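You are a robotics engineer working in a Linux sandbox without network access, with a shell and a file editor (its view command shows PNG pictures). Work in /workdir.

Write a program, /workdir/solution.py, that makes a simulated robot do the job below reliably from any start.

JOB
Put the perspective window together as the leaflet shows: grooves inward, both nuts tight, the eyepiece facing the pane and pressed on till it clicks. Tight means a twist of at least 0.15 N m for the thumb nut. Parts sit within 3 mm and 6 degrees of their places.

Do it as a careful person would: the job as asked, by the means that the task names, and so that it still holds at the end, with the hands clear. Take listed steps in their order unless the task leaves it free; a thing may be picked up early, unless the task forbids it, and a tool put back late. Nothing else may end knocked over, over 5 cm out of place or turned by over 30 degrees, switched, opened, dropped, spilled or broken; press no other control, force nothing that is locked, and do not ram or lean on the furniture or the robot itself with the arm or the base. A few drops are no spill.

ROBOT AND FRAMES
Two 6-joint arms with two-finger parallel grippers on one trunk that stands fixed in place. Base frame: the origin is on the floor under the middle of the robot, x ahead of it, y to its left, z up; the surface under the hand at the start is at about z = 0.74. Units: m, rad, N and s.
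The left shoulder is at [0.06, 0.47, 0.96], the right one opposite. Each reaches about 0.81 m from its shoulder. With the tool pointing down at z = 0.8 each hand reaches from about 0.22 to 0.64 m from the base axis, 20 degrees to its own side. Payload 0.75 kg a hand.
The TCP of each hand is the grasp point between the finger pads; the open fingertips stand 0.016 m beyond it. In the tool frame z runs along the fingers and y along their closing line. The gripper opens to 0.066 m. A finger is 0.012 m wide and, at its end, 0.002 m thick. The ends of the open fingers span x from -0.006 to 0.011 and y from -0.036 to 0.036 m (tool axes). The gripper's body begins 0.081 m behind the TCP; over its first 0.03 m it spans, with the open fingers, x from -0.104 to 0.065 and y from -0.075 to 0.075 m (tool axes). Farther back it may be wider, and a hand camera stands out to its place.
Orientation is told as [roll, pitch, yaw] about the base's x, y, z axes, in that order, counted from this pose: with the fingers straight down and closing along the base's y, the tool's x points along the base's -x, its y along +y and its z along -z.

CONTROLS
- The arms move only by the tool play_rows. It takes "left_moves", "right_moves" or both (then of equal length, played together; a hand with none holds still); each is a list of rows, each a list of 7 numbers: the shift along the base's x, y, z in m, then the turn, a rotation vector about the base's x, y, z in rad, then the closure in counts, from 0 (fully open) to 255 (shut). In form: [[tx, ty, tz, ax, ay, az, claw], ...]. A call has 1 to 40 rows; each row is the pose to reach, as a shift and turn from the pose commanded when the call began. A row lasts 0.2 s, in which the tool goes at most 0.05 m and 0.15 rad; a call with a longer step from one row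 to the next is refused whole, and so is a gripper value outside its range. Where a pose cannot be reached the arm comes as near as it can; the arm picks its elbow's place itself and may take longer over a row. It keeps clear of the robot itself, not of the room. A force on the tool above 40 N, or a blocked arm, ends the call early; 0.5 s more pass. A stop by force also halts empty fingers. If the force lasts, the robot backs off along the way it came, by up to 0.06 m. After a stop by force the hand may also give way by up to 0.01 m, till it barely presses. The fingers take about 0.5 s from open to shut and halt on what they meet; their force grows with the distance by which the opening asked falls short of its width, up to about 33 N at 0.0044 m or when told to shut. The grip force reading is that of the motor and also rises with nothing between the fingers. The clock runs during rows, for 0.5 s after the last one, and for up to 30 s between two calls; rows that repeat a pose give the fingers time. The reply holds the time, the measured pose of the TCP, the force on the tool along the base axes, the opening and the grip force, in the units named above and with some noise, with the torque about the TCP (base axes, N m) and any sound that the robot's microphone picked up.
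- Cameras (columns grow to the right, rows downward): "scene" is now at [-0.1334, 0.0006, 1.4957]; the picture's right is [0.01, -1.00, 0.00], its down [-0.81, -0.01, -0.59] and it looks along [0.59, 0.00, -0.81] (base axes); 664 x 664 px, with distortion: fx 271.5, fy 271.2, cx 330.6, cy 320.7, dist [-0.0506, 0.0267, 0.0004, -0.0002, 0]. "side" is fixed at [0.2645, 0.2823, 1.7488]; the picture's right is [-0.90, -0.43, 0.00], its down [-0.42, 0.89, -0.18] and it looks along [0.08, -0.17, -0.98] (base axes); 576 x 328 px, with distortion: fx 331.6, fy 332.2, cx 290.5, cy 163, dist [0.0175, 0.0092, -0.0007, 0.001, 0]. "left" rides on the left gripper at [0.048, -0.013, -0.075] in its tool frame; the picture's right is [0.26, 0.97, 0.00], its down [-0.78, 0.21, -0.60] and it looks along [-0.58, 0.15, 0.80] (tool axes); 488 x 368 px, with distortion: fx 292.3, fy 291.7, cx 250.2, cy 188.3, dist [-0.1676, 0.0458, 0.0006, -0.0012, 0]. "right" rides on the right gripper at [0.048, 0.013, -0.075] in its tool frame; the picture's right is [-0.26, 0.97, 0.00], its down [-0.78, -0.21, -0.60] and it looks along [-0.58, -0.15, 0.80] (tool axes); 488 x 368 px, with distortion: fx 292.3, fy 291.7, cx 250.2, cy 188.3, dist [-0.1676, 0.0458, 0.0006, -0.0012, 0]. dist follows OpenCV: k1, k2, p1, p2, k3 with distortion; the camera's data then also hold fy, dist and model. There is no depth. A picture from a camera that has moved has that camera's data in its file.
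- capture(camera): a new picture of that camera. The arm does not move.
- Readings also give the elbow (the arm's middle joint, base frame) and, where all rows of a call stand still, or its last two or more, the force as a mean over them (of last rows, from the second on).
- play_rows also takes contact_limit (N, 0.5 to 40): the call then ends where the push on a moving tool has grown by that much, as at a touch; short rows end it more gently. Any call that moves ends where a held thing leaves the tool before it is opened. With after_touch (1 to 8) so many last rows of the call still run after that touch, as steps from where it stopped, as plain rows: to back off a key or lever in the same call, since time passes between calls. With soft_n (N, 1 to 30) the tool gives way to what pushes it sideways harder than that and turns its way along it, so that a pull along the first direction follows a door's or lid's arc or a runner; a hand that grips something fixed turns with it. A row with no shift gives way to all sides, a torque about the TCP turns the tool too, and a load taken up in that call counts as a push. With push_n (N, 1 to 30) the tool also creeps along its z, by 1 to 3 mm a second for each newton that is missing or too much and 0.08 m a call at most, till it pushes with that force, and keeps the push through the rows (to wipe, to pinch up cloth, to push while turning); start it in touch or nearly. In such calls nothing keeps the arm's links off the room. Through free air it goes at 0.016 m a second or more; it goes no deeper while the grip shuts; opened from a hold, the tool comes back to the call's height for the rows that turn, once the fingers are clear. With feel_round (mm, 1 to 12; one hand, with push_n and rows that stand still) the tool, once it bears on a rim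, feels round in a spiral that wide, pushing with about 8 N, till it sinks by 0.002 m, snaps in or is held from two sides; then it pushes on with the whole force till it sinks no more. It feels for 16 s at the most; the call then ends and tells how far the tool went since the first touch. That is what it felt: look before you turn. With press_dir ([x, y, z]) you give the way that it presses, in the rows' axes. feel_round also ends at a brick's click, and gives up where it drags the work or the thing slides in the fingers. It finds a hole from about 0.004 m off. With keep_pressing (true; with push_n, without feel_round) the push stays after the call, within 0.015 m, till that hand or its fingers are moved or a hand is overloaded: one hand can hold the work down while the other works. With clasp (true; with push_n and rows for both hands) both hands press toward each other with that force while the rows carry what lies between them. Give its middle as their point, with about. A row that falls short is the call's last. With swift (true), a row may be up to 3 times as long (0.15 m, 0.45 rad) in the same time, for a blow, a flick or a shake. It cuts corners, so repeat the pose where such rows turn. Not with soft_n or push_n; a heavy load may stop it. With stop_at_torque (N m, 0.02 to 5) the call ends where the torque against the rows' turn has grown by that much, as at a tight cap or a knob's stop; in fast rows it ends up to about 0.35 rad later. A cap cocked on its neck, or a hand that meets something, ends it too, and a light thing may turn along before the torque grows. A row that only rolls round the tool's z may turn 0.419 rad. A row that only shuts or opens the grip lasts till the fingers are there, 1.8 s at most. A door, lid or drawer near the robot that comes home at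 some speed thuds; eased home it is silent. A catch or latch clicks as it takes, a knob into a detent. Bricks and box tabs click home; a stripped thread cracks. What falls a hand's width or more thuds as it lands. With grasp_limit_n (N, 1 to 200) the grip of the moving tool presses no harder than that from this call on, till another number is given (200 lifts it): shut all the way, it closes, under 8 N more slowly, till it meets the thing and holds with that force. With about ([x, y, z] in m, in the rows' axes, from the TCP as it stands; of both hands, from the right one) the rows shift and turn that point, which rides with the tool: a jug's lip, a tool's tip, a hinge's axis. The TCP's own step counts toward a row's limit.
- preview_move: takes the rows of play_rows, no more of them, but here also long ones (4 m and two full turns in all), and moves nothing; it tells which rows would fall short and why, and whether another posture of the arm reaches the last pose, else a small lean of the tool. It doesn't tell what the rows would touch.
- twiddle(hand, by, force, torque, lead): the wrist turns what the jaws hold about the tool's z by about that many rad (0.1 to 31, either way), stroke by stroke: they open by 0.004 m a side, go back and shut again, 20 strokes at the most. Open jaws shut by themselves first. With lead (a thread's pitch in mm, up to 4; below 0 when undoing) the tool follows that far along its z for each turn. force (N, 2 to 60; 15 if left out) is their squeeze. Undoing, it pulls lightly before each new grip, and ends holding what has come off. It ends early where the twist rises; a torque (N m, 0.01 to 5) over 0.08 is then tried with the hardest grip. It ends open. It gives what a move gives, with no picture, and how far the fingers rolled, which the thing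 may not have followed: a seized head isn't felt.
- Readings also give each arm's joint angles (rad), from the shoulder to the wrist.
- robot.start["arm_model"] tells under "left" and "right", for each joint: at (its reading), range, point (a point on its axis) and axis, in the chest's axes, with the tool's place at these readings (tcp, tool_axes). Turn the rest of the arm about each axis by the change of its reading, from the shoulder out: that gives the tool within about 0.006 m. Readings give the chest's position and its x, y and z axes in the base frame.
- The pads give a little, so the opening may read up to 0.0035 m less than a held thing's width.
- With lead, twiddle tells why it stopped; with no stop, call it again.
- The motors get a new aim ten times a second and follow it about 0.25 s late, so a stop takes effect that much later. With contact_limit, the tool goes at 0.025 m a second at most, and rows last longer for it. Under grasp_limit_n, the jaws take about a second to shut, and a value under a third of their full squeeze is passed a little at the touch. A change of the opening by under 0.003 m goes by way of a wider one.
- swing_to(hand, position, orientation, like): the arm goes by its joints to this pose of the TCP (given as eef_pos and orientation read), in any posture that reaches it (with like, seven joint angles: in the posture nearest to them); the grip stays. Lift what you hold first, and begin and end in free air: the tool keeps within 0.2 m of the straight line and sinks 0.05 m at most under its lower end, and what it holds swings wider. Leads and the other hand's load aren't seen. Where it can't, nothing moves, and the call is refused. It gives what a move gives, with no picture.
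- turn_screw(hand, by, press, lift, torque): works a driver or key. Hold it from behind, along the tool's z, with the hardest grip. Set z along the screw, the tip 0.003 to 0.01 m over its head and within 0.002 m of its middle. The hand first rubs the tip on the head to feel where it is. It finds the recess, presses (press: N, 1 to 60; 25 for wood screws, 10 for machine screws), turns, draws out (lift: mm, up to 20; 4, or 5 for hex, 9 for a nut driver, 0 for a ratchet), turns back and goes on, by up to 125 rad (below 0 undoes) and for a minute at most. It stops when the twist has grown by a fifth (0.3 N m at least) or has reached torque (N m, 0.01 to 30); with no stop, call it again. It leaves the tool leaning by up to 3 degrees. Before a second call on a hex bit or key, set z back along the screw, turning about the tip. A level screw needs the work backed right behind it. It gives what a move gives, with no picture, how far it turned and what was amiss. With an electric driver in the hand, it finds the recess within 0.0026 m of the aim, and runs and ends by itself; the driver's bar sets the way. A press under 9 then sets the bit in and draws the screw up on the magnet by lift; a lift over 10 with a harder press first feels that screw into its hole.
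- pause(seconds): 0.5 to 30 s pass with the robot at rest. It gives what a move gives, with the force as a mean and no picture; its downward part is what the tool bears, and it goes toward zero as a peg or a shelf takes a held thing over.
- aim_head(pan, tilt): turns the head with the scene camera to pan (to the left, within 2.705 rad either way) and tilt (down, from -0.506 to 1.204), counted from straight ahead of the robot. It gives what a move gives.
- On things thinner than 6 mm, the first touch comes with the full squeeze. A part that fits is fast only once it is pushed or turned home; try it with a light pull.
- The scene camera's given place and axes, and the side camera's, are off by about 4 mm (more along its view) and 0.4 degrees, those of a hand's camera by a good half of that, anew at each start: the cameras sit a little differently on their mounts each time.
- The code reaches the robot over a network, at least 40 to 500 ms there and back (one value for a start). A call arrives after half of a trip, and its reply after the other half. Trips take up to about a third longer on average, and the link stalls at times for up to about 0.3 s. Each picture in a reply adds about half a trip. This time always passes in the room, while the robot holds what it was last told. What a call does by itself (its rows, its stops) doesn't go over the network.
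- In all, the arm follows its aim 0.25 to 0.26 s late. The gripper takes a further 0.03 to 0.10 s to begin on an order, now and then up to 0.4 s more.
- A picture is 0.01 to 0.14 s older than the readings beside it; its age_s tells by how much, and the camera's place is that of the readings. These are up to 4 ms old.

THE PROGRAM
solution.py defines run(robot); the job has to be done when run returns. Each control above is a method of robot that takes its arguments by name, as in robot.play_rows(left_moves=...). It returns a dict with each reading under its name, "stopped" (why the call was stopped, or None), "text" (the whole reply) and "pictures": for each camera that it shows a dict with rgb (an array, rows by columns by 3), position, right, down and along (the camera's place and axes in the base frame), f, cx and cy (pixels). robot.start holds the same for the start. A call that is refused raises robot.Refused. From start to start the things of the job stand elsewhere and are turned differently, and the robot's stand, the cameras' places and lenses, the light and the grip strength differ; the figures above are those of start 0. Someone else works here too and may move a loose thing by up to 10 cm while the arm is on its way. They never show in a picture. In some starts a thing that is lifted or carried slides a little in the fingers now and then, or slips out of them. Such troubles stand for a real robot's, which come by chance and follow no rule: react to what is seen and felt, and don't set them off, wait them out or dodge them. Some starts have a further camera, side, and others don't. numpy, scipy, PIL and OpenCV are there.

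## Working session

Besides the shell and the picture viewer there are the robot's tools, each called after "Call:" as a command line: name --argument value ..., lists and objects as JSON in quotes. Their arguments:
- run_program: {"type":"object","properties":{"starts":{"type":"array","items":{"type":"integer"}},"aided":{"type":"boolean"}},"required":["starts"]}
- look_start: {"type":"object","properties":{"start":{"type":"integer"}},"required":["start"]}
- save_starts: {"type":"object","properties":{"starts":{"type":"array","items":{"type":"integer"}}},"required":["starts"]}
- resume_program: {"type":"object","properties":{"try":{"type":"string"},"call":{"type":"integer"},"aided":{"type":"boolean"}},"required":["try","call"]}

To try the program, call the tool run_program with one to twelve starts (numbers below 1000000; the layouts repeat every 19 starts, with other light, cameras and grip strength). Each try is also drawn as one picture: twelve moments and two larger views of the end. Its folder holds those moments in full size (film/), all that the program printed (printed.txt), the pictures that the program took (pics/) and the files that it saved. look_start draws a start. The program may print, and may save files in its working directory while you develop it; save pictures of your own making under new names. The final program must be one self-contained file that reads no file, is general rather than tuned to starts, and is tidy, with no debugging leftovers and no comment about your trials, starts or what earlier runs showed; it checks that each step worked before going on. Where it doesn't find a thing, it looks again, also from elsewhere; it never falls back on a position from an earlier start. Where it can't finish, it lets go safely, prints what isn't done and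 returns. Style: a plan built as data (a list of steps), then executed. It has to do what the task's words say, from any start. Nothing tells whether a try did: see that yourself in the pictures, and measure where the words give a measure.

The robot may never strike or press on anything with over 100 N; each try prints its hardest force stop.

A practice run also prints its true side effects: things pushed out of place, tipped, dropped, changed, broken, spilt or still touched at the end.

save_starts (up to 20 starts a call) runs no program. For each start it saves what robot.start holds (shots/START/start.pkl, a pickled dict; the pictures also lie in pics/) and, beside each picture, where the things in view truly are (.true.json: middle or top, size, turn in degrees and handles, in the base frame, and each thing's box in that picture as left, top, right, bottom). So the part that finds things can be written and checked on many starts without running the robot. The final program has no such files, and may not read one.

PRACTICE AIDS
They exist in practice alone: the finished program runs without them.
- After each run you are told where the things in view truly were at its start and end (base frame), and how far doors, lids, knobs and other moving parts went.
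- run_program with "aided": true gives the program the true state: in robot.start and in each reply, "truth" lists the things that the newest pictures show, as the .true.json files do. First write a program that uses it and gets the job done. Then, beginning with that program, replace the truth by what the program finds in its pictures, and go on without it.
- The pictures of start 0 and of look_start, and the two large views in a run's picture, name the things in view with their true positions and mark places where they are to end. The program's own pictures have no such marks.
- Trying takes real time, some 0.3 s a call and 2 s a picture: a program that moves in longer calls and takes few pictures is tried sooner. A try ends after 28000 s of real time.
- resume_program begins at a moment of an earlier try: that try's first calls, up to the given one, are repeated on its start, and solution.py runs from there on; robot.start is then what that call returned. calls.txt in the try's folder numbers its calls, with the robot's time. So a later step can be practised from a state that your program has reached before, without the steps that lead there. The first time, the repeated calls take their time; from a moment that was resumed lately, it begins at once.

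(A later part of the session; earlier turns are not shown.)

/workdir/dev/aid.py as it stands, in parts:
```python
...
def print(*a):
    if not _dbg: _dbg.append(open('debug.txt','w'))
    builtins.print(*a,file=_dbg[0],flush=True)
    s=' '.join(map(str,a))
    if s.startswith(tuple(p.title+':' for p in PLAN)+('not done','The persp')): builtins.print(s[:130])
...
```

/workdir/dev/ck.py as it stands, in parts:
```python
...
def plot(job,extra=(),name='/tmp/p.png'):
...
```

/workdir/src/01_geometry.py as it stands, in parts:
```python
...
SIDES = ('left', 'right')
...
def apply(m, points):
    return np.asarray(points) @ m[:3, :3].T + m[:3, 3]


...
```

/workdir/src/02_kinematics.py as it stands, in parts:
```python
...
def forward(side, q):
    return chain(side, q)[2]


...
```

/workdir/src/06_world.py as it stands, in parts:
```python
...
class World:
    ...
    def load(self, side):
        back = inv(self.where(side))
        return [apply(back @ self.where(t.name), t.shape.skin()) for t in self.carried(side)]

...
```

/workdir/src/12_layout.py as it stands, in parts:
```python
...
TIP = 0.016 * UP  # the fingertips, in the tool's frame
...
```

```bash
cd /workdir && ls dev runs | head -150; cat dev/full.py dev/build.sh dev/clean.sh dev/see.py dev/ck.py dev/ed.py
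```

```text
dev:
aid.py
base0.py
build.sh
cal1.py
cal2.py
cal3.py
cal4.py
cal5.py
calls.py
cam.py
ck.py
clean.sh
det0.py
det1.py
det2.py
det3.py
det4.py
det5.py
ed.py
eye.py
full.py
id1.py
id2.py
id3.py
k0.py
kin.py
mont.py
null.py
nutfit.py
off.py
pinch.py
plan0.py
plan1.py
plot.py
refit.py
see.py
slides.py
stand.py
strokes.py
tries.py
vis0.py
wide.py
x1.py
x10.py
x11.py
x12.py
x13.py
x14.py
x15.py
x16.py
x2.py
x3.py
x4.py
x5.py
x6.py
x7.py
x8.py
x9.py

runs:
002_start0
003_start0
004_start0
005_start0
006_start0
007_start0
008_start0
009_start0
009_start6
009_start7
010_start0
010_start6
011_start0
011_start6
012_start0
013_start12
014_start8
015_start6
016_start6
017_start6
018_start6
019_start6
020_start6
021_start6
022_start6
023_start6
024_start6
025_start6
026_start1
026_start11
026_start14
026_start17
026_start3
026_start9
027_start6
028_start0
028_start15
028_start25
028_start7
029_start15
029_start25
029_start44
029_start7
030_start7
031_start7
032_start7
033_start100
033_start101
033_start103
033_start104
033_start105
033_start106
033_start107
033_start95
033_start96
033_start97
033_start98
033_start99
034_start105
034_start108
034_start97
034_start98
035_start108
035_start109
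035_start110
035_start111
036_start112
036_start113
036_start114
036_start115
036_start116
036_start117
036_start119
036_start120
036_start122
036_start125
036_start127
036_start128
037_start115
038_start136
038_start137
038_start138
038_start139
038_start140
038_start141
038_start142
038_start143
038_start145
038_start147
import time as _t
def truthline(job):
    try: t=truths(job.robot.capture(camera='scene')['truth'])
    except Exception as e: return 'no truth'
    if 'base' not in t: return 'no base'
    out=f"base {t['base'][:2,3]*1000} {np.degrees(yaw_of(t['base'])):.0f} est {between(t['base'],job.world.where('base'))[[0,1,5]]*1000}"
    for seat in list(job.fitted)[-1:]:
        k,m=SEATS[seat]; c=[between(t['base']@m,v) for n,v in t.items() if n.rstrip(' 12')==k]
        if c: d=min(c,key=lambda d:norm(d[:3])); out+=f" {seat} {d[:3]*1000} {np.degrees(d[5]):.0f}"
    return out
def run(robot):
  t0=_t.time()
  try:
    job=restore(robot,*CK[:2]) if CK else Job(Counted(robot))
    if CK:
        job.done={s for s in PLAN if s.title in getattr(job,'done',()) or not hasattr(job,'failures') and (s.seat in job.fitted or s in PLAN[:2])}; job.failures=Counter(); job.upset=getattr(job,'upset',False)
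    while pending(job):
        step=pending(job)[0]; k=PLAN.index(step)
        if job.failures[step]>=ATTEMPTS or k>STOP: break
        d,f=job.done,job.failures; job.done,job.failures={s.title for s in d},None; checkpoint(job,str(k)); job.done,job.failures=d,f
        attempt(job,step); print('**',step.title,step in job.done,truthline(job),f'real {_t.time()-t0:.0f} cpu {_t.process_time():.0f}')
    print('not done' if pending(job) else 'The perspective window is done',k,'t',job.reply['t'])
    if pending(job) and STOP==99: let_go(job)
  finally: savelog()
STOP=99; ATTEMPTS=4
#!/bin/bash
# build.sh script [checkpoint file]  -> solution.py (dev build)
cd /workdir; cat src/*.py dev/aid.py $1 > solution.py
python - "$2" <<'P' >> solution.py
import sys,zlib,base64,re
f=sys.argv[1]
print('CK=',repr((base64.b85encode(zlib.compress(open(f,'rb').read())),int(re.search(r'ck_(\d+)_',f)[1]),re.search(r'ck_\d+_(.*)\.pkl',f)[1])) if f else None)
P
python -c "import solution"
#!/bin/bash
# final build
cd /workdir; cat src/*.py | grep -v '# dev$' | python -c "import sys; print(sys.stdin.read().rstrip())" > solution.py; python -c "import solution" && wc -l solution.py
import pickle,sys
from solution import *
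from builtins import print
from dev.off import tile,ortho
def loadlog(run): return pickle.load(open(f'/workdir/runs/{run}/log.pkl','rb'))
def view(e):
    p=dict(e['pic']); p['rgb']=cv2.imdecode(p['rgb'],1); return View(e['cam'],p)
def overlay(e,names=None,sc=2,crop=None,rot=False,dots=True,pad=25):
    v=view(e); im=cv2.resize(v.rgb[...,::-1],None,fx=sc,fy=sc,interpolation=cv2.INTER_CUBIC).copy(); box=None
    for n,f in e['res'].items():
        if names and n not in names: continue
        P,_=v.outline(SHAPES[n.rstrip(' 12')],f['pose'],()); U=(v.pixels(apply(f['pose'],P))+.5)*sc-.5
        if n==crop and len(U): box=(U.min(0)-pad*sc).clip(0).astype(int),(U.max(0)+pad*sc).astype(int)
        for u in U[::2] if dots else (): cv2.circle(im,(int(round(u[0]*8)),int(round(u[1]*8))),6,(255,0,255) if f['fit']>.45 else (0,0,255),-1,cv2.LINE_AA,3)
    if box is not None: im=im[box[0][1]:box[1][1],box[0][0]:box[1][0]]
    return np.ascontiguousarray(im[::-1,::-1]) if rot else im
if __name__=='__main__':
    L=loadlog(sys.argv[1])
    if len(sys.argv)==2:
        for i,e in enumerate(L): print(i,e['t'],e['cam'],' '.join(f"{n}:{f['fit']:.2f}/{f['surprise']:.0f}" for n,f in e['res'].items() if f['count']>25))
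    else:
        ims=[overlay(L[int(i)],sc=float(sys.argv[3]),rot=L[int(i)]['cam'] in SIDES) for i in sys.argv[4:]]
        for im,i in zip(ims,sys.argv[4:]): cv2.putText(im,f"{i} {L[int(i)]['cam']} {L[int(i)]['t']}",(3,14),0,.5,(0,255,255),1)
        tile(ims,int(sys.argv[2]))
from dev.see import *
import glob,re,base64,zlib
class Dummy:
    start={}
    class Refused(Exception): pass
def cks(run): return sorted(glob.glob(f'/workdir/runs/{run}/ck_*'),key=lambda f:int(re.search(r'ck_(\d+)_',f)[1]))
def load(f):
    job=restore(Dummy(),base64.b85encode(zlib.compress(open(f,'rb').read())),0); job.failures=Counter(); return job
def plot(job,extra=(),name='/tmp/p.png'):
    im=np.full((700,1300,3),255,np.uint8); P=lambda p:(int(650-p[1]*1000),int(850-p[0]*1000))
    for t in job.world.known():
        for p in apply(job.world.where(t.name),t.shape.skin(0.004)): cv2.circle(im,P(p),1,(0,0,0),-1)
        cv2.putText(im,t.name,P(job.world.where(t.name)[:3,3]),0,.45,(0,0,255),1)
    for m in extra:
        for p in apply(m,SHAPES['base'].skin(0.004)): cv2.circle(im,P(p),1,(255,0,0),-1)
    g=grid((0.15,0.85,0.003),(-0.65,0.65,0.003)); 
    for p in g[abs(inset(job.table,g))<0.0015]: cv2.circle(im,P(p),1,(0,160,0),-1)
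    if name: cv2.imwrite(name,im)
    return im
def sub(f,a,b):
    import glob
    f=glob.glob('/workdir/src/'+f+'*')[0] if f[:2].isdigit() else f
    s=open(f).read(); assert s.count(a)==1,(f,a,s.count(a)); open(f,'w').write(s.replace(a,b))
def cut(f,a,b,new):
    """replace from the start of a up to (not including) b"""
    import glob
    f=glob.glob('/workdir/src/'+f+'*')[0] if f[:2].isdigit() else f
    s=open(f).read(); assert s.count(a)==1,(f,a,s.count(a)); i=s.index(a); j=s.index(b,i+len(a)) if b else len(s)
    open(f,'w').write(s[:i]+new+s[j:])
```

```bash
cd /workdir && cat runs/038_start136/debug.txt | cut -c1-220 | head -80; ls runs/038_start136 runs/038_start136/film
```

```text
== checkpoint 0 call 2 t 2.1
** find the parts True base [444.  99.] -83 est [-1.1 -3.3 14.8] real 95 cpu 15
== checkpoint 1 call 14 t 40.1
stand inf 4.809870299753575 [400.  50.] 90.0
   felt [439.5 101.2] -82 [ 14.7 -13.2 899.4] -12.3 [749.3 750.6] [-7.8, 19.3, 8.1] [-1.4, -16.6, 10.2]
   felt [439.1  80.6] -31 [-11.3  -1.9   6.7] -20.2 [747.9 751. ] [-15.1, 20.3, 8.3] [-1.5, -18.6, 3.7]
   felt [431.4  81.9] -32 [-4.1  0.8 31.2] -19.1 [748.3 751.5] [-0.7, -2.8, -3.5] [17.0, -1.3, -4.3]
   felt [432.1  85.4] -30 [-2.9 -2.4 -4.6] -19.7 [748.4 751.5] [-7.3, 6.3, -1.7] [-1.5, -19.8, 3.2]
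stand inf 4.831397513146083 [420.  50.] 90.0
   felt [431.5  88.3] -27 [  3.  -17.7 912.1] -7.2 [752.  748.6] [-2.4, 15.9, 6.1] [-13.9, -22.5, 5.5]
   felt [433.7  74.1] 22 [-8.   0.  59.4] -10.9 [753.2 747.5] [7.7, 6.0, -0.2] [-7.4, -23.0, 5.7]
   felt [431.   70.6] 23 [-4.2  2.2 43.2] -10.5 [753.2 747.8] [5.5, 4.3, -0.3] [17.6, 2.1, -7.1]
   felt [425.7  69.7] 27 [  1.1   1.  -22.6] -10.5 [752.3 749.9] [5.5, 2.4, -1.6] [-0.4, -18.1, 1.4]
stand inf 3.5698605343006506 [420.  50.] 90.0
move eyepiece right [ 375. -225.] 0.9191523216893933 0.82736235429454
   felt [428.   70.4] 31 [ -17.4  -13.3 1027.8] -12.0 [754.4 748.7] [22.3, -1.6, -3.2] [-15.4, -12.5, 7.9]
   [242.6] play_rows {} stopped: stopped in row 20 (right hand): the force on the tool passed its limit at 40 N (the readings are from after the stop); the commanded pose is now the measured one | stops so far: 1, the ha
set the base within reach: the hands were stopped at the base
** set the base within reach False base [407.  74.] 73 est [   1.8  -20.7 -728.9] real 373 cpu 55
== checkpoint 1 call 80 t 242.6
stand 5.837553088631221 3.3755063579168523 [420.  50.] 90.0
   felt [401.7  76. ] 74 [-19.9 -24.8 282.2] -8.9 [749.3 749. ] [-1.3, 14.9, 6.1] [-9.3, -18.6, 7.3]
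   [324.8] play_rows {} stopped: stopped in row 11 (right hand): the force on the tool passed its limit at 40 N (the readings are from after the stop); the commanded pose is now the measured one | stops so far: 2, the ha
set the base within reach: the hands were stopped at the base
** set the base within reach False base [408.  74.] 72 est [-0.8  5.3 28.9] real 480 cpu 74
== checkpoint 1 call 109 t 324.8
stand 6.095131635239532 3.3834175466489933 [420.  50.] 90.0
   felt [403.3  76.8] 73 [-20.6 -24.  304.7] -8.6 [749.8 749.3] [-0.9, 16.5, 6.1] [-8.3, -16.0, 8.1]
   [396.3] play_rows {} stopped: stopped in row 11 (right hand): the force on the tool passed its limit at 40 N (the readings are from after the stop); the commanded pose is now the measured one | stops so far: 3, the ha
set the base within reach: the hands were stopped at the base
** set the base within reach False base [410.  74.] 72 est [-0.5  6.4 10.2] real 567 cpu 89
== checkpoint 1 call 136 t 396.3
stand 6.009795159419428 3.384325377048598 [420.  50.] 90.0
   felt [405.4  76.9] 72 [-21.1 -22.2 312.1] -8.7 [750.3 749.1] [-4.2, 18.2, 6.2] [-8.5, -16.9, 8.4]
   felt [405.8  76.3] 72 [-20.6 -21.7 316.6] -8.7 [750.6 749. ] [0.5, 24.0, 2.9] [-27.3, -22.0, 14.9]
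   felt [405.7  76.3] 72 [-20.5 -21.8 316.8] -8.5 [750.6 748.9] [2.1, 22.3, 6.0] [-27.2, -23.5, 16.0]
   felt [405.8  76.3] 72 [-20.6 -21.6 316.3] -8.5 [750.6 748.9] [-0.4, 24.1, 5.2] [-28.0, -23.0, 14.7]
set the base within reach: row 1 steps farther than a row can; nothing moved
** set the base within reach False base [410.  74.] 71 est [ 0.7  4.6 16.5] real 651 cpu 101
not done 1 t 473.5
runs/038_start136:
calls.pkl
calls.txt
ck_109_1.pkl
ck_136_1.pkl
ck_14_1.pkl
ck_2_0.pkl
ck_80_1.pkl
debug.txt
film
film.png
log.pkl
pics
printed.txt
solution.py

runs/038_start136/film:
00_0s.png
01_22s.png
02_55s.png
03_88s.png
04_114s.png
05_144s.png
06_174s.png
07_221s.png
08_259s.png
09_341s.png
10_413s.png
11_490s.png
```

```bash
cd /workdir && cat dev/aid.py; cat dev/calls.py
```

```text
import pickle,builtins
_dbg=[]
def print(*a):
    if not _dbg: _dbg.append(open('debug.txt','w'))
    builtins.print(*a,file=_dbg[0],flush=True)
    s=' '.join(map(str,a))
    if s.startswith(tuple(p.title+':' for p in PLAN)+('not done','The persp')): builtins.print(s[:130])
np.set_printoptions(precision=1,suppress=True,linewidth=200)
TN={'window base':'base','grooved upright':'upright','grid pane':'pane','top rail':'rail','sight post':'post','thumb nut':'nut'}
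def truths(lst):
    out={}; cnt={}
    for t in sorted(lst,key=lambda t:t['centre'][1]):
        k=TN.get(t['name'],t['name'])
        if k in('upright','nut'): cnt[k]=cnt.get(k,0)+1; k=f'{k} {cnt[k]}'
        out[k]=flat(*t['centre'][:2],t['foot_top_z'][0],np.radians(t['yaw']))
    return out
def lookpose(job,side,target,dist,axes,v=-0.15):
    m=job.world.mounts[side]; d=axes@m[:3,:3]@np.array([0,v,1.]); d/=norm(d)
    return pose(np.array(target)-d*dist-axes@m[:3,3],axes)
import copy
LOG=[]
_take=Job.take_in; _match=World.match; _call=Job.call
def take_in(self,camera,picture):
    v=_take(self,camera,picture)
    p=dict(picture); p['rgb']=cv2.imencode('.png',np.asarray(p['rgb']))[1]
    LOG.append(dict(cam=camera,pic=p,before=state(self.world),res={},t=self.reply['t'])); return v
def state(w): return dict(x=w.x.copy(),cov=w.cov.copy(),rd=dict(w.readings),wd=dict(w.widths),mounts=dict(w.mounts),th={n:(t.parent,t.anchor.copy(),t.found) for n,t in w.things.items()})
def match(self,view,name,*a):
    f=_match(self,view,name,*a)
    if f and LOG and (name not in LOG[-1]["res"] or f["fit"]>LOG[-1]["res"][name]["fit"]): LOG[-1]["res"][name]=f
    return f
CALLS=[]
def call(self,control,**kw):
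    r=_call(self,control,**kw)
    CALLS.append(dict(c=control,kw=kw,aim={s:np.copy(a.aim) for s,a in self.arms.items()},rd=dict(self.world.readings),r={k:v for k,v in r.items() if k not in('pictures','truth')}))
    if r['stopped'] or any(k in kw for k in('feel_round','push_n')) or control=='twiddle':
        print(f"   [{r['t']}] {control}",{k:v for k,v in kw.items() if 'moves' not in k and k!='press_dir'},'stopped:',r['stopped'],'|',' ; '.join(l for l in r['text'].split('\n') if not l.startswith(('left_','right_','chest','head','t:','left joints','right joints','stopped'))))
    return r
def picture(self,camera):
    r=self.robot.capture(camera=camera); v=self.take_in(camera,r['pictures'][camera]); LOG[-1]['truth']=r.get('truth'); return v
Job.picture=picture
Job.take_in=take_in; World.match=match; Job.call=call
def savelog(): pickle.dump(LOG,open('log.pkl','wb')); pickle.dump(CALLS,open('calls.pkl','wb'))
def show(seen): return ' '.join(f"{n}:{f['fit']:.2f}/{f['surprise']:.0f}" for n,f in seen.items())
def aided_init(job):
    tr=truths(job.robot.start['truth'])
    for n in job.world.things:
        if n in tr: job.world.put(n,None,tr[n],(.001,.001,.0001,.001,.001,.01))
    for n,t in job.world.things.items():
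        if t.kind in RESTS and n in tr and RESTS[t.kind] in tr: job.world.put(n,RESTS[t.kind],inv(tr[RESTS[t.kind]])@tr[n],(.001,.001,.0002,.005,.005,.01))
    return tr
def rel(job,name,seat): return between(job.world.where('base')@seat,job.world.where(name))*1000
def truerel(job,name,seat):
    t=truths(job.robot.capture(camera='scene')['truth']); k=name.rstrip(' 12')
    return min((between(t['base']@seat,m)*1000 for n,m in t.items() if n.startswith(k)),key=lambda d:norm(d[:3]))
def brief(seen,*names): return ' '.join(f"{n}:{seen[n]['fit']:.2f}/{seen[n]['surprise']:.0f}" if n in seen else n+':-' for n in names)

class Counted:
    def __init__(self,robot,n=0): self.r=robot; self.n=n; self.start=robot.start; self.Refused=robot.Refused
    def __getattr__(self,k):
        def f(**kw):
            self.n+=1; return getattr(self.r,k)(**kw)
        return f
def checkpoint(job,tag):
    r=job.robot; job.robot=None; views=job.views; reply=job.reply; job.reply={k:v for k,v in reply.items() if k not in('pictures','truth')}
    d=dict(job.__dict__); d.pop('views'); d.pop('world'); d['arms']={s:{k:v for k,v in a.__dict__.items() if k not in('job','world')} for s,a in job.arms.items()}
    d['w']={k:v for k,v in job.world.__dict__.items() if k!='things'}; d['things']={n:{k:v for k,v in t.__dict__.items() if k!='shape'} for n,t in job.world.things.items()}
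    d['lens']={s:dict(f=v.focal[0],fy=v.focal[1],cx=v.centre[0],cy=v.centre[1],dist=v.dist,size=tuple(v.size)) for s,v in views.items()}
    pickle.dump(d,open(f'ck_{r.n}_{tag.replace(" ","")}.pkl','wb')); job.robot=r; job.reply=reply; print('== checkpoint',tag,'call',r.n,'t',reply['t'])
def restore(robot,blob,n):
    import base64,zlib
    d=pickle.loads(zlib.decompress(base64.b85decode(blob))); job=Job.__new__(Job); job.world=w=World(THINGS); w.__dict__.update(d.pop('w'))
    for k,t in d.pop('things').items(): w.things[k].__dict__.update({a:b for a,b in t.items() if a!='core'})
    arms=d.pop('arms'); lens=d.pop('lens'); job.__dict__.update(d); job.robot=Counted(robot,n); job.arms={s:Arm(job,s) for s in SIDES}
    for s in SIDES: job.arms[s].adrift=False; job.arms[s].__dict__.update(arms[s])
    job.clicks=0; job.__dict__.setdefault("proud",{s:0.006 for s in SEATS}); job.reply=robot.start; job.chance=np.random.default_rng(0)
    job.views={s:View(s,dict(l,rgb=np.zeros((l['size'][1],l['size'][0],3),np.uint8),position=(0,0,0),right=(1,0,0),down=(0,1,0),along=(0,0,1))) for s,l in lens.items()}
    return job
import pickle,sys
from solution import *
from builtins import print
def load(run): return pickle.load(open(f'/workdir/runs/{run}/calls.pkl','rb'))
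def sag(side,q):
    class A: pass
    a=A(); a.side=side; return Arm.sag(a,q)
if __name__=='__main__':
  C=load(sys.argv[1]); side=sys.argv[2]
  for i,c in enumerate(C):
    if side+'_moves' in c['kw'] and int(sys.argv[3])<=i<int(sys.argv[4]):
        r=c['r']; q=c['rd'][side]; m=forward(side,q); J=joint_twists(side,q); F=np.array(r[side+'_force']); T=np.array(r[side+'_torque'])+np.cross(m[:3,3],F)
        print(i,r['t'],len(c['kw'][side+'_moves']),'pos',m[:3,3]*1000,'err',(q-c['aim'][side]-sag(side,q))*1000,'tau',J.T@np.r_[F,T],'F',F)
```

View /workdir/runs/038_start136/film/08_259s.png

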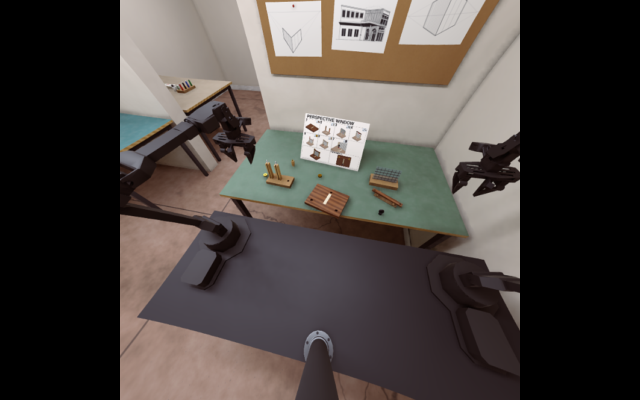

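```bash
cd /workdir && python - <<'P'
from dev.ck import *
from dev.calls import load as lc
job=load('runs/038_start136/ck_109_1.pkl'); plot(job)
C=lc('038_start136')
for i,c in enumerate(C):
    if 'left_moves' in c['kw'] and 'right_moves' in c['kw'] and c['r']['t']>200:
        print(i,c['r']['t'],len(c['kw']['left_moves']),c['r']['stopped'] and 'STOP')
        for s in SIDES:
            q=c['rd'][s]; print('    ',s,'q',np.round(q*1000),'aim',np.round((c['aim'][s]-q)*1000),'tip',apply(forward(s,q),TIP)*1000,'F',c['r'][s+'_force'],'T',c['r'][s+'_torque'])
P
```

```text
59 237.8 13 None
     left q [-640.  889. 1137.  -16.  911.  -17.] aim [-82. -28.  -3. -40.  15.  -3.] tip [526.8 119.  758.7] F [22.3, -1.6, -3.2] T [0.33, -0.14, -0.13]
     right q [1048.  750. 1497.   13.  537.  -16.] aim [-42. -11. -30. -12. -28.  -1.] tip [337.4  14.3 748.7] F [-15.4, -12.5, 7.9] T [-0.22, 0.1, 0.02]
60 242.6 20 STOP
     left q [-672.  606. 1700.   13.  623.  -45.] aim [-113.  -32.    2.  -38.  -17.   11.] tip [443.4 167.3 760. ] F [-7.0, 5.7, 2.5] T [-0.02, -0.1, -0.08]
     right q [ 912.  726. 1550.   49.  523.   -6.] aim [-37.  -2. -49.   0. -26.   4.] tip [389.4 -35.9 746.3] F [5.0, 3.3, -0.7] T [-0.1, 0.05, 0.05]
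80 322.0 13 None
     left q [-666.  614. 1707.  -14.  642.  -32.] aim [-69.  -8. -20. -25. -17.  -2.] tip [436.1 171.9 753.4] F [-1.3, 14.9, 6.1] T [0.31, 0.03, -0.05]
     right q [ 946.  705. 1581.   24.  498.  -15.] aim [ 27. -11. -27.   8. -32.   3.] tip [375.2 -28.7 750.6] F [-9.3, -18.6, 7.3] T [-0.06, -0.06, 0.1]
81 324.8 11 STOP
     left q [-666.  618. 1701.    9.  643.  -25.] aim [-117.   -1.  -43.  -36.  -14.    5.] tip [439.1 173.3 753.3] F [0.3, 0.7, 0.0] T [0.0, -0.06, -0.07]
     right q [ 930.  713. 1561.   48.  521.   -9.] aim [-61.   2. -48.  -7. -27.   9.] tip [380.9 -30.9 750.4] F [4.1, 3.3, -0.1] T [-0.09, 0.08, 0.08]
99 393.3 13 None
     left q [-666.  620. 1692.    1.  651.  -43.] aim [-67.  -9. -17. -37. -18.   7.] tip [439.8 171.9 754. ] F [-0.9, 16.5, 6.1] T [0.31, 0.05, -0.1]
     right q [ 948.  705. 1580.   29.  496.  -17.] aim [ 26. -11. -29.   3. -28.   7.] tip [374.5 -27.1 751.2] F [-8.3, -16.0, 8.1] T [-0.36, 0.17, 0.02]
100 396.3 11 STOP
     left q [-662.  623. 1688.    7.  649.  -18.] aim [-121.   -8.  -27.  -33.  -19.   -4.] tip [442.4 172.9 753.7] F [-0.9, 1.4, 0.5] T [0.04, -0.03, -0.08]
     right q [ 936.  712. 1558.   48.  531.   -3.] aim [-64.   1. -42.  -6. -38.   2.] tip [378.1 -29.5 751.1] F [-0.6, -1.3, 0.6] T [0.04, -0.11, -0.02]
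118 461.7 13 None
     left q [-662.  624. 1681.   -2.  658.  -46.] aim [-68.  -7. -18. -39. -17.   8.] tip [442.3 171.5 754.6] F [-4.2, 18.2, 6.2] T [0.08, -0.24, -0.13]
     right q [ 948.  707. 1575.   20.  499.  -11.] aim [ 26. -11. -28.  12. -28.  -5.] tip [375.8 -26.9 751.2] F [-8.5, -16.9, 8.4] T [-0.35, 0.06, 0.05]
119 464.6 11 None
     left q [-665.  621. 1688.    7.  642.  -22.] aim [-120.  -13.  -26.  -33.  -13.   -1.] tip [443.1 170.7 754.9] F [0.5, 24.0, 2.9] T [-0.08, -0.2, 0.06]
     right q [ 940.  711. 1561.   53.  523.   -9.] aim [-69.   1. -44. -11. -30.   2.] tip [375.9 -27.4 751.2] F [-27.3, -22.0, 14.9] T [0.26, -0.17, 0.16]
120 467.6 11 None
     left q [-664.  621. 1688.    2.  642.  -36.] aim [-121.   -7.  -25.  -29.  -13.   -2.] tip [443.  170.6 754.9] F [2.1, 22.3, 6.0] T [0.15, -0.05, 0.09]
     right q [ 939.  712. 1560.   60.  525.  -19.] aim [-68.   0. -44. -18. -32.  11.] tip [375.8 -27.2 751.1] F [-27.2, -23.5, 16.0] T [0.23, -0.2, 0.11]
121 470.6 11 None
     left q [-665.  622. 1686.    7.  646.  -26.] aim [-120.   -8.  -23.  -32.  -16.    3.] tip [443.1 170.6 754.9] F [-0.4, 24.1, 5.2] T [-0.09, -0.15, 0.15]
     right q [ 940.  710. 1565.   57.  517.  -11.] aim [-68.   2. -49. -15. -23.   9.] tip [376.  -27.3 751.1] F [-28.0, -23.0, 14.7] T [0.25, -0.17, 0.1]
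122 473.5 11 None
     left q [-665.  621. 1690.    6.  639.  -37.] aim [-120.   -6.  -27.  -31.  -10.   -0.] tip [443.  170.5 754.9] F [-0.4, 24.8, 4.6] T [-0.08, -0.14, 0.1]
     right q [ 940.  712. 1560.   54.  525.  -10.] aim [-69.   0. -44. -12. -32.   8.] tip [376.1 -27.5 751. ] F [-29.2, -22.7, 15.3] T [0.27, -0.19, 0.18]
```

View /tmp/p.png

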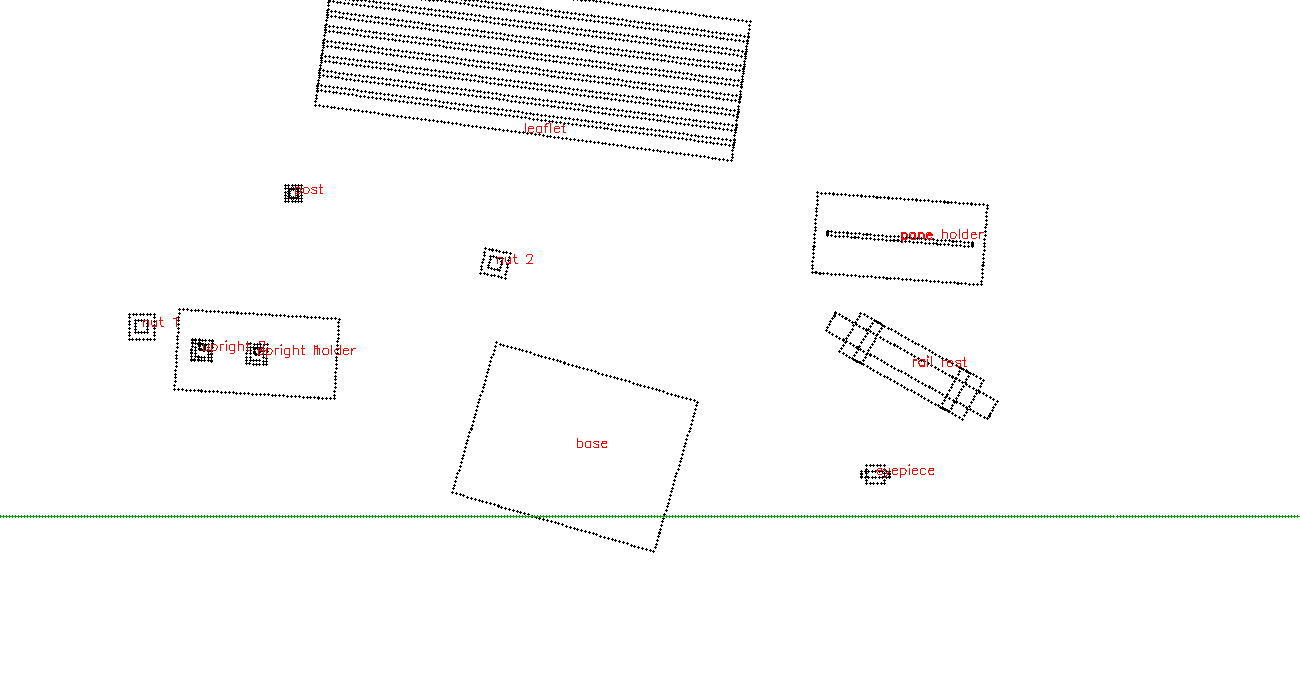

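```bash
cd /workdir && python dev/see.py 038_start136 | tail -32 | cut -c1-200
```

```text
6 64.5 right base:0.76/4 nut 2:0.77/1
7 100.2 scene base:0.90/1 rail rest:0.67/0 upright holder:0.90/1 pane holder:0.89/0 nut 1:0.69/0 nut 2:0.78/0 upright 1:0.59/0 upright 2:0.65/0 rail:0.82/5 pane:0.35/4
8 119.0 left nut 2:0.85/1 base:0.68/2
9 119.0 right base:0.79/1 nut 2:0.84/1 upright holder:0.92/0 upright 1:0.89/0
10 154.3 scene base:0.86/1 rail rest:0.66/0 upright holder:0.89/0 pane holder:0.89/0 nut 1:0.66/0 nut 2:0.77/0 upright 1:0.58/0 upright 2:0.66/0 rail:0.82/2 pane:0.34/5
11 165.6 right eyepiece:0.76/5 pane holder:0.89/4 rail rest:0.73/7 rail:0.78/9
12 174.3 right pane holder:0.93/2 eyepiece:0.67/0 rail rest:0.64/3 rail:0.87/1 pane:0.79/1
13 189.6 right eyepiece:0.63/0
14 196.7 right rail rest:0.78/2 rail:0.75/1 eyepiece:0.64/1
15 219.8 left nut 2:0.80/1 base:0.90/0
16 219.8 right base:0.80/3 upright holder:0.90/1 nut 2:0.78/1 upright 1:0.75/2 upright 2:0.62/4
17 258.9 scene base:0.86/7 rail rest:0.65/0 upright holder:0.90/0 pane holder:0.86/0 eyepiece:0.77/0 nut 1:0.66/0 nut 2:0.78/0 upright 1:0.59/0 upright 2:0.65/0 rail:0.81/8 pane:0.35/1
18 258.9 left upright holder:0.93/0 nut 1:0.96/1 base:0.80/1 upright 1:0.73/1 upright 2:0.74/1
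19 270.3 left base:0.87/6 rail rest:0.66/0 pane holder:0.89/4 eyepiece:0.64/0 nut 2:0.95/1 rail:0.70/0 pane:0.56/1
20 280.3 right base:0.86/0 upright holder:0.94/1 nut 1:0.50/2 nut 2:0.75/0 upright 1:0.70/0 upright 2:0.68/0
21 283.9 right base:0.85/2 upright holder:0.94/0 nut 2:0.89/0 upright 1:0.66/1 upright 2:0.57/1
22 304.1 left nut 2:0.88/1 base:0.72/1
23 304.1 right base:0.82/7 nut 2:0.76/1 upright holder:0.93/0
24 341.1 scene base:0.84/0 rail rest:0.67/0 upright holder:0.91/0 pane holder:0.87/0 eyepiece:0.78/0 nut 1:0.68/0 nut 2:0.78/0 upright 1:0.59/0 upright 2:0.65/0 rail:0.81/7 pane:0.35/1
25 341.1 left upright holder:0.93/0 nut 1:0.95/1 base:0.79/0 upright 1:0.72/1 upright 2:0.74/0
26 341.1 left upright holder:0.93/0 base:0.77/0 nut 1:0.95/0 upright 1:0.71/0 upright 2:0.73/0
27 351.8 right base:0.84/0 upright holder:0.93/1 nut 1:0.50/1 nut 2:0.69/1 upright 1:0.66/0 upright 2:0.60/1
28 355.8 right base:0.84/3 upright holder:0.94/0 nut 2:0.86/0 upright 2:0.59/1 upright 1:0.67/1
29 375.4 left nut 2:0.86/0 base:0.75/3
30 375.4 right base:0.80/3 nut 2:0.73/1 upright holder:0.92/1
31 412.6 scene base:0.83/0 rail rest:0.67/0 upright holder:0.90/0 pane holder:0.87/0 eyepiece:0.78/0 nut 1:0.66/0 nut 2:0.78/0 upright 1:0.60/0 upright 2:0.65/0 rail:0.81/5 pane:0.36/1
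32 412.6 left upright holder:0.93/0 base:0.79/0 nut 1:0.96/1 upright 1:0.75/1 upright 2:0.74/0
33 412.6 left upright holder:0.93/0 base:0.76/0 nut 1:0.95/0 upright 1:0.75/0 upright 2:0.73/0
34 422.4 right base:0.85/0 upright holder:0.94/1 nut 1:0.50/2 nut 2:0.75/0 upright 1:0.69/0 upright 2:0.65/0
35 425.7 right base:0.85/2 upright holder:0.93/0 nut 2:0.87/0 upright 2:0.61/0 upright 1:0.67/1
36 444.1 left nut 2:0.87/0 base:0.74/2
37 444.1 right base:0.82/2 nut 2:0.74/1
```

```bash
cd /workdir && python dev/see.py 038_start136 2 1.5 19 21 22 23
```

```text
(no output)
```

View /tmp/m.png

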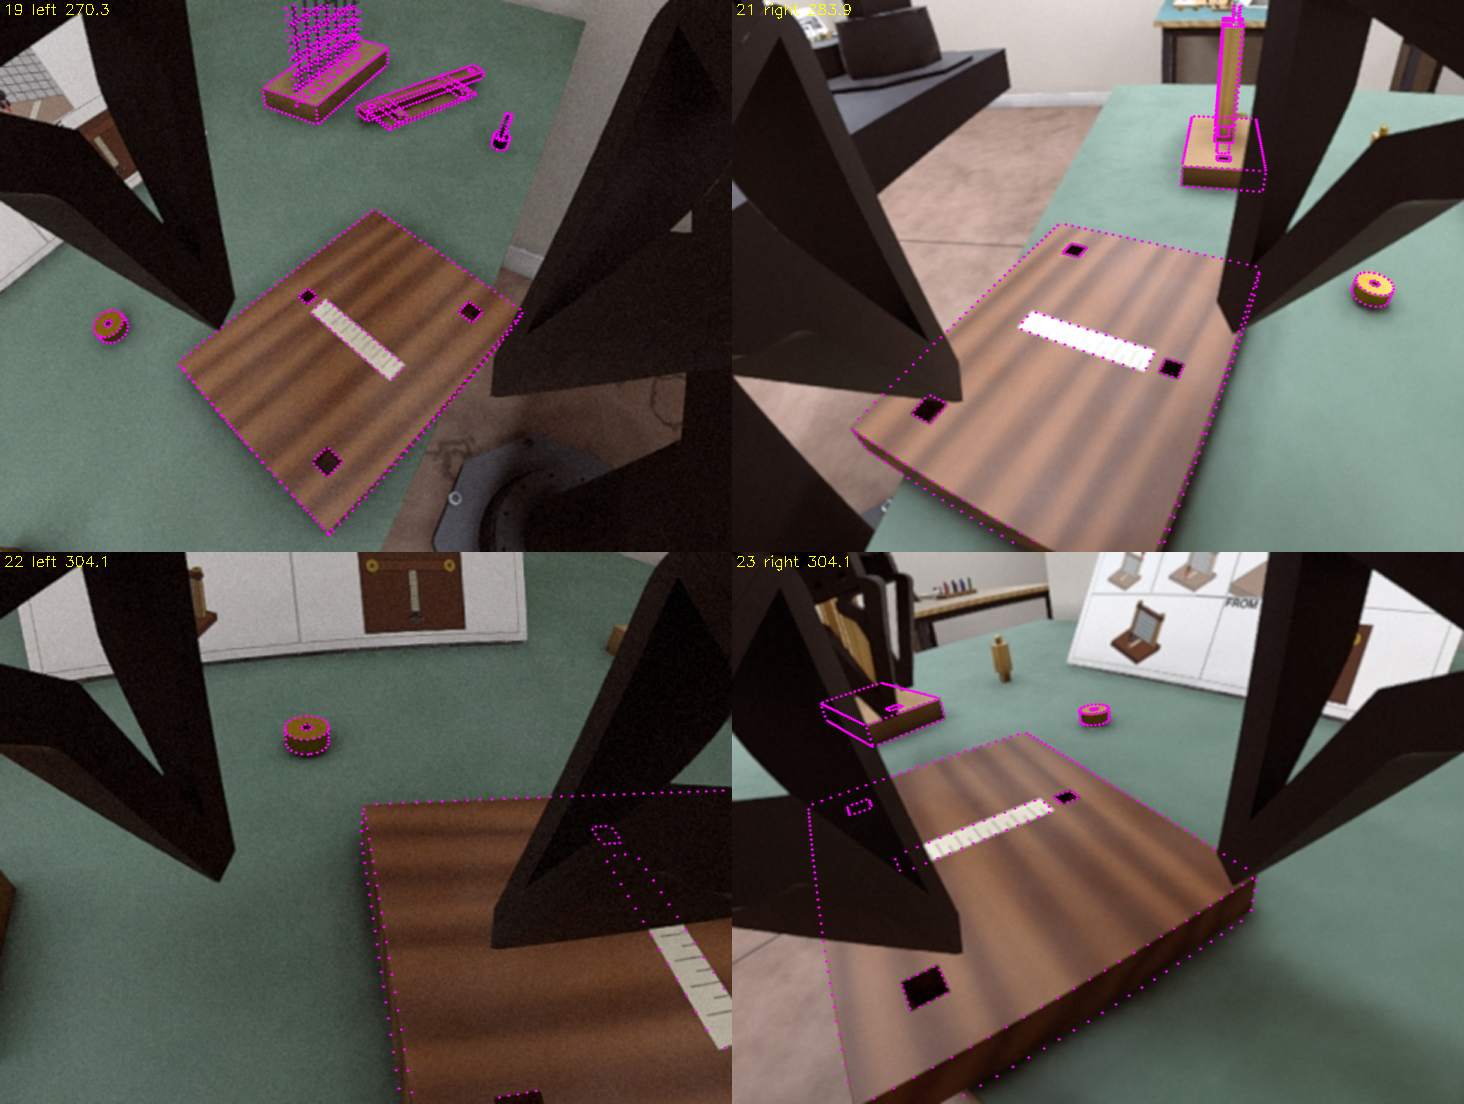

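```bash
cd /workdir && grep -n "" runs/038_start142/debug.txt | sed -n '/checkpoint 6/,$p' | cut -c1-200 | head -70; cat dev/plan1.py
```

```text
97:== checkpoint 6 call 269 t 661.6
98:carry nut 1 left 0.3 [ 0.4 -0.  -0.9]
99:   MOVED nut 1 [   0.4   -0.2    1.2    4.5 -103.7   -7.4] 0.45 0.88
100:nut 1:0.94/6 base:0.96/3 [-0.5  0.4 19.4] [  5.6 -10.5  -4.5] [ 0.3  0.3  0.3  9.3  8.5 33.6]
101:nut 1:0.95/5 base:0.95/1 [ 3.2  2.1 20.3] [12.  -5.5 -3.3] [ 0.3  0.3  0.2  8.1  8.6 33.4]
102:nut 1:0.93/10 base:0.96/0 [ 0.7  0.6 20.1] [ 8.2 -4.7 -0.5] [ 0.3  0.3  0.2  7.6  8.6 33.4]
103:nut 1:0.90/1 base:0.95/0 [ 0.9  0.1 20.2] [  6.7 -14.5  -0.7] [ 0.3  0.3  0.2  7.   8.5 33.4]
104:nut 1:0.90/4 base:0.96/0 [ 1.3  0.9 20. ] [ 7.3  6.7 -1.1] [ 0.3  0.3  0.2  6.7  8.9 33.4]
105:start the first nut: the nut 1 cannot be held over its place
106:** start the first nut False base [435. -18.] 51 est [ 3.6  6.9 14.5] rail [-0.6  0.4  0. ] -180 real 1104 cpu 137
107:== checkpoint 6 call 324 t 780.7
108:   MOVED nut 1 [  -1.4    1.9   -2.5    7.3 -108.6    0.8] 0.52 0.79
109:   MOVED nut 1 [ -1.2   0.3   1.8  12.2 169.6  -1.7] 0.42 0.78
110:nut 1:0.73/1 base:0.94/0 [-1.4 -0.6 20.8] [  4.9 174.1  -1.6] [ 0.4  0.4  0.3 10.9  9.8 36.8]
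111:   MOVED nut 1 [ -3.4  -0.1   3.7  -6.6 408.8  -5.9] 0.31 0.87
112:nut 1:0.56/0 base:0.94/0 [-4.9 -3.4 18.7] [-18.3 422.7  -3.7] [ 0.4  0.4  0.3 14.7 12.5 38.2]
113:nut 1:0.52/4 base:0.93/0 [ 1.6 -2.9 13.1] [ -2.4 -11.9  -3.4] [ 0.5  0.4  0.7 14.5 23.7 38.2]
114:nut 1:0.53/2 base:0.92/0 [-1.9 -1.5 14.3] [-5.9 28.9  6. ] [ 0.5  0.3  0.6 14.2 24.  38.3]
115:nut 1:0.49/0 base:0.92/1 [-3.   1.5 22. ] [-8.7 12.1  2.5] [ 0.5  0.4  0.7 14.1 24.  38.4]
116:start the first nut: the nut 1 cannot be held over its place
117:** start the first nut False base [452.  36.] 34 est [-0.1  8.4 14.7] rail [-7.5  1.7  1. ] 179 real 1264 cpu 152
118:== checkpoint 6 call 376 t 895.2
119:nut 1:0.52/0 base:0.95/0 [-6.4  7.8 37. ] [-16.2  15.9  64.8] [ 0.7  0.6  1.8 14.  19.  39.1]
120:nut 1:0.52/0 base:0.82/0 [-6.6  8.  37. ] [-16.   18.   64.9] [ 0.7  0.6  1.8 14.  19.  39.1]
121:nut 1:0.52/0 base:0.97/0 [-6.7  7.9 36.7] [-16.   18.1  65.1] [ 0.7  0.7  1.8 14.1 19.  39.1]
122:nut 1:0.52/0 base:0.80/0 [-6.6  8.  36.6] [-16.5  18.7  65. ] [ 0.8  0.7  1.8 14.1 19.  39.1]
123:start the first nut: the nut 1 and the base are not seen well enough
124:** start the first nut False base [452.  36.] 34 est [ 0.1  8.8 11. ] rail [-6.7  1.1  0. ] 179 real 1356 cpu 169
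125:== checkpoint 6 call 402 t 954.1
126:   MOVED nut 1 [ -6.3   0.2   3.1   3.4 417.8  -3.2] 0.25 0.98
127:nut 1:0.70/1 base:0.95/0 [ 1.5  1.5 25.2] [ 16.9 -27.1   2.4] [ 0.5  0.4  0.3 10.1  8.5 40.4]
128:nut 1:0.71/2 base:0.94/1 [ 0.7  3.7 24.5] [ 24.3 -11.8   1.6] [ 0.4  0.3  0.3  8.3  8.5 40.5]
129:nut 1:0.71/2 base:0.94/1 [ 1.   2.7 24.4] [ 23.4 -20.2   4.6] [ 0.4  0.3  0.3  7.5  8.6 40.5]
130:nut 1:0.71/1 base:0.94/0 [ 1.1  2.7 24.5] [ 21.6 -11.2   3.5] [ 0.4  0.3  0.3  7.   8.9 40.6]
131:nut 1:0.72/1 base:0.94/0 [ 1.3  1.9 24.5] [20.2 -9.5  4.2] [ 0.4  0.3  0.3  6.7  8.3 40.7]
132:start the first nut: the nut 1 cannot be held over its place
133:** start the first nut False base [452.  36.] 34 est [0.2 7.9 6.1] rail [-7.8 -0.5  1. ] 180 real 1552 cpu 185
134:not done 6 t 1074.4
from dev.det0 import *
import solution; from builtins import print; solution.print=lambda *a:print(*a,end=" ")
Arm.relax=lambda s:None
def mk(st):
    s,v,tr=load(st)
    class R: start=s
    job=Job(R); w=job.world; ch=Chart(v,v.given); job.table=ch.patch('table').equations; w.put('leaflet',None,flat(.65,0,TABLE,-np.pi/2),np.zeros(6))
    for n,h in (('upright 2','upright holder'),('pane','pane holder'),('rail','rail rest')):
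        if h not in tr: tr[h]=flat(*tr[n][:2,3],TABLE,yaw_of(tr[n]))
    for n in w.missing(): w.put(n,None,tr.get(n,flat(.6,.5,TABLE)),np.zeros(6)+.001)
    return job
if __name__=='__main__':
  for st in map(int,sys.argv[1:]):
    job=mk(st); w=job.world; t0=time.time(); print(st,'from',w.where('base')[:2,3]*1000,round(np.degrees(yaw_of(w.where('base')))),end=' ')
    for k in range(4):
        try:
            g=choose_stand(job)
            if g is None: break
            end,grips=choose_pinch(job,g); way=slide(w.where('base'),g,np.linspace(0,1,10))[:,0]
            print('      pinch to',end[:2,3]*1000,round(np.degrees(yaw_of(end))),[(p.swivel,p.lean) for p in grips],grips[0].line[:2,3]*1000,'in way',[t.name for t in strangers(job) if t.kind in PORTABLE and base_gaps(way[1:],w.where(t.name)[None,:3,3]).min()<.04],f'{time.time()-t0:.0f}s',end=' ')
            w.put('base',None,end,np.zeros(6)+.001)
        except Trouble as e: print('TROUBLE',e); break
```

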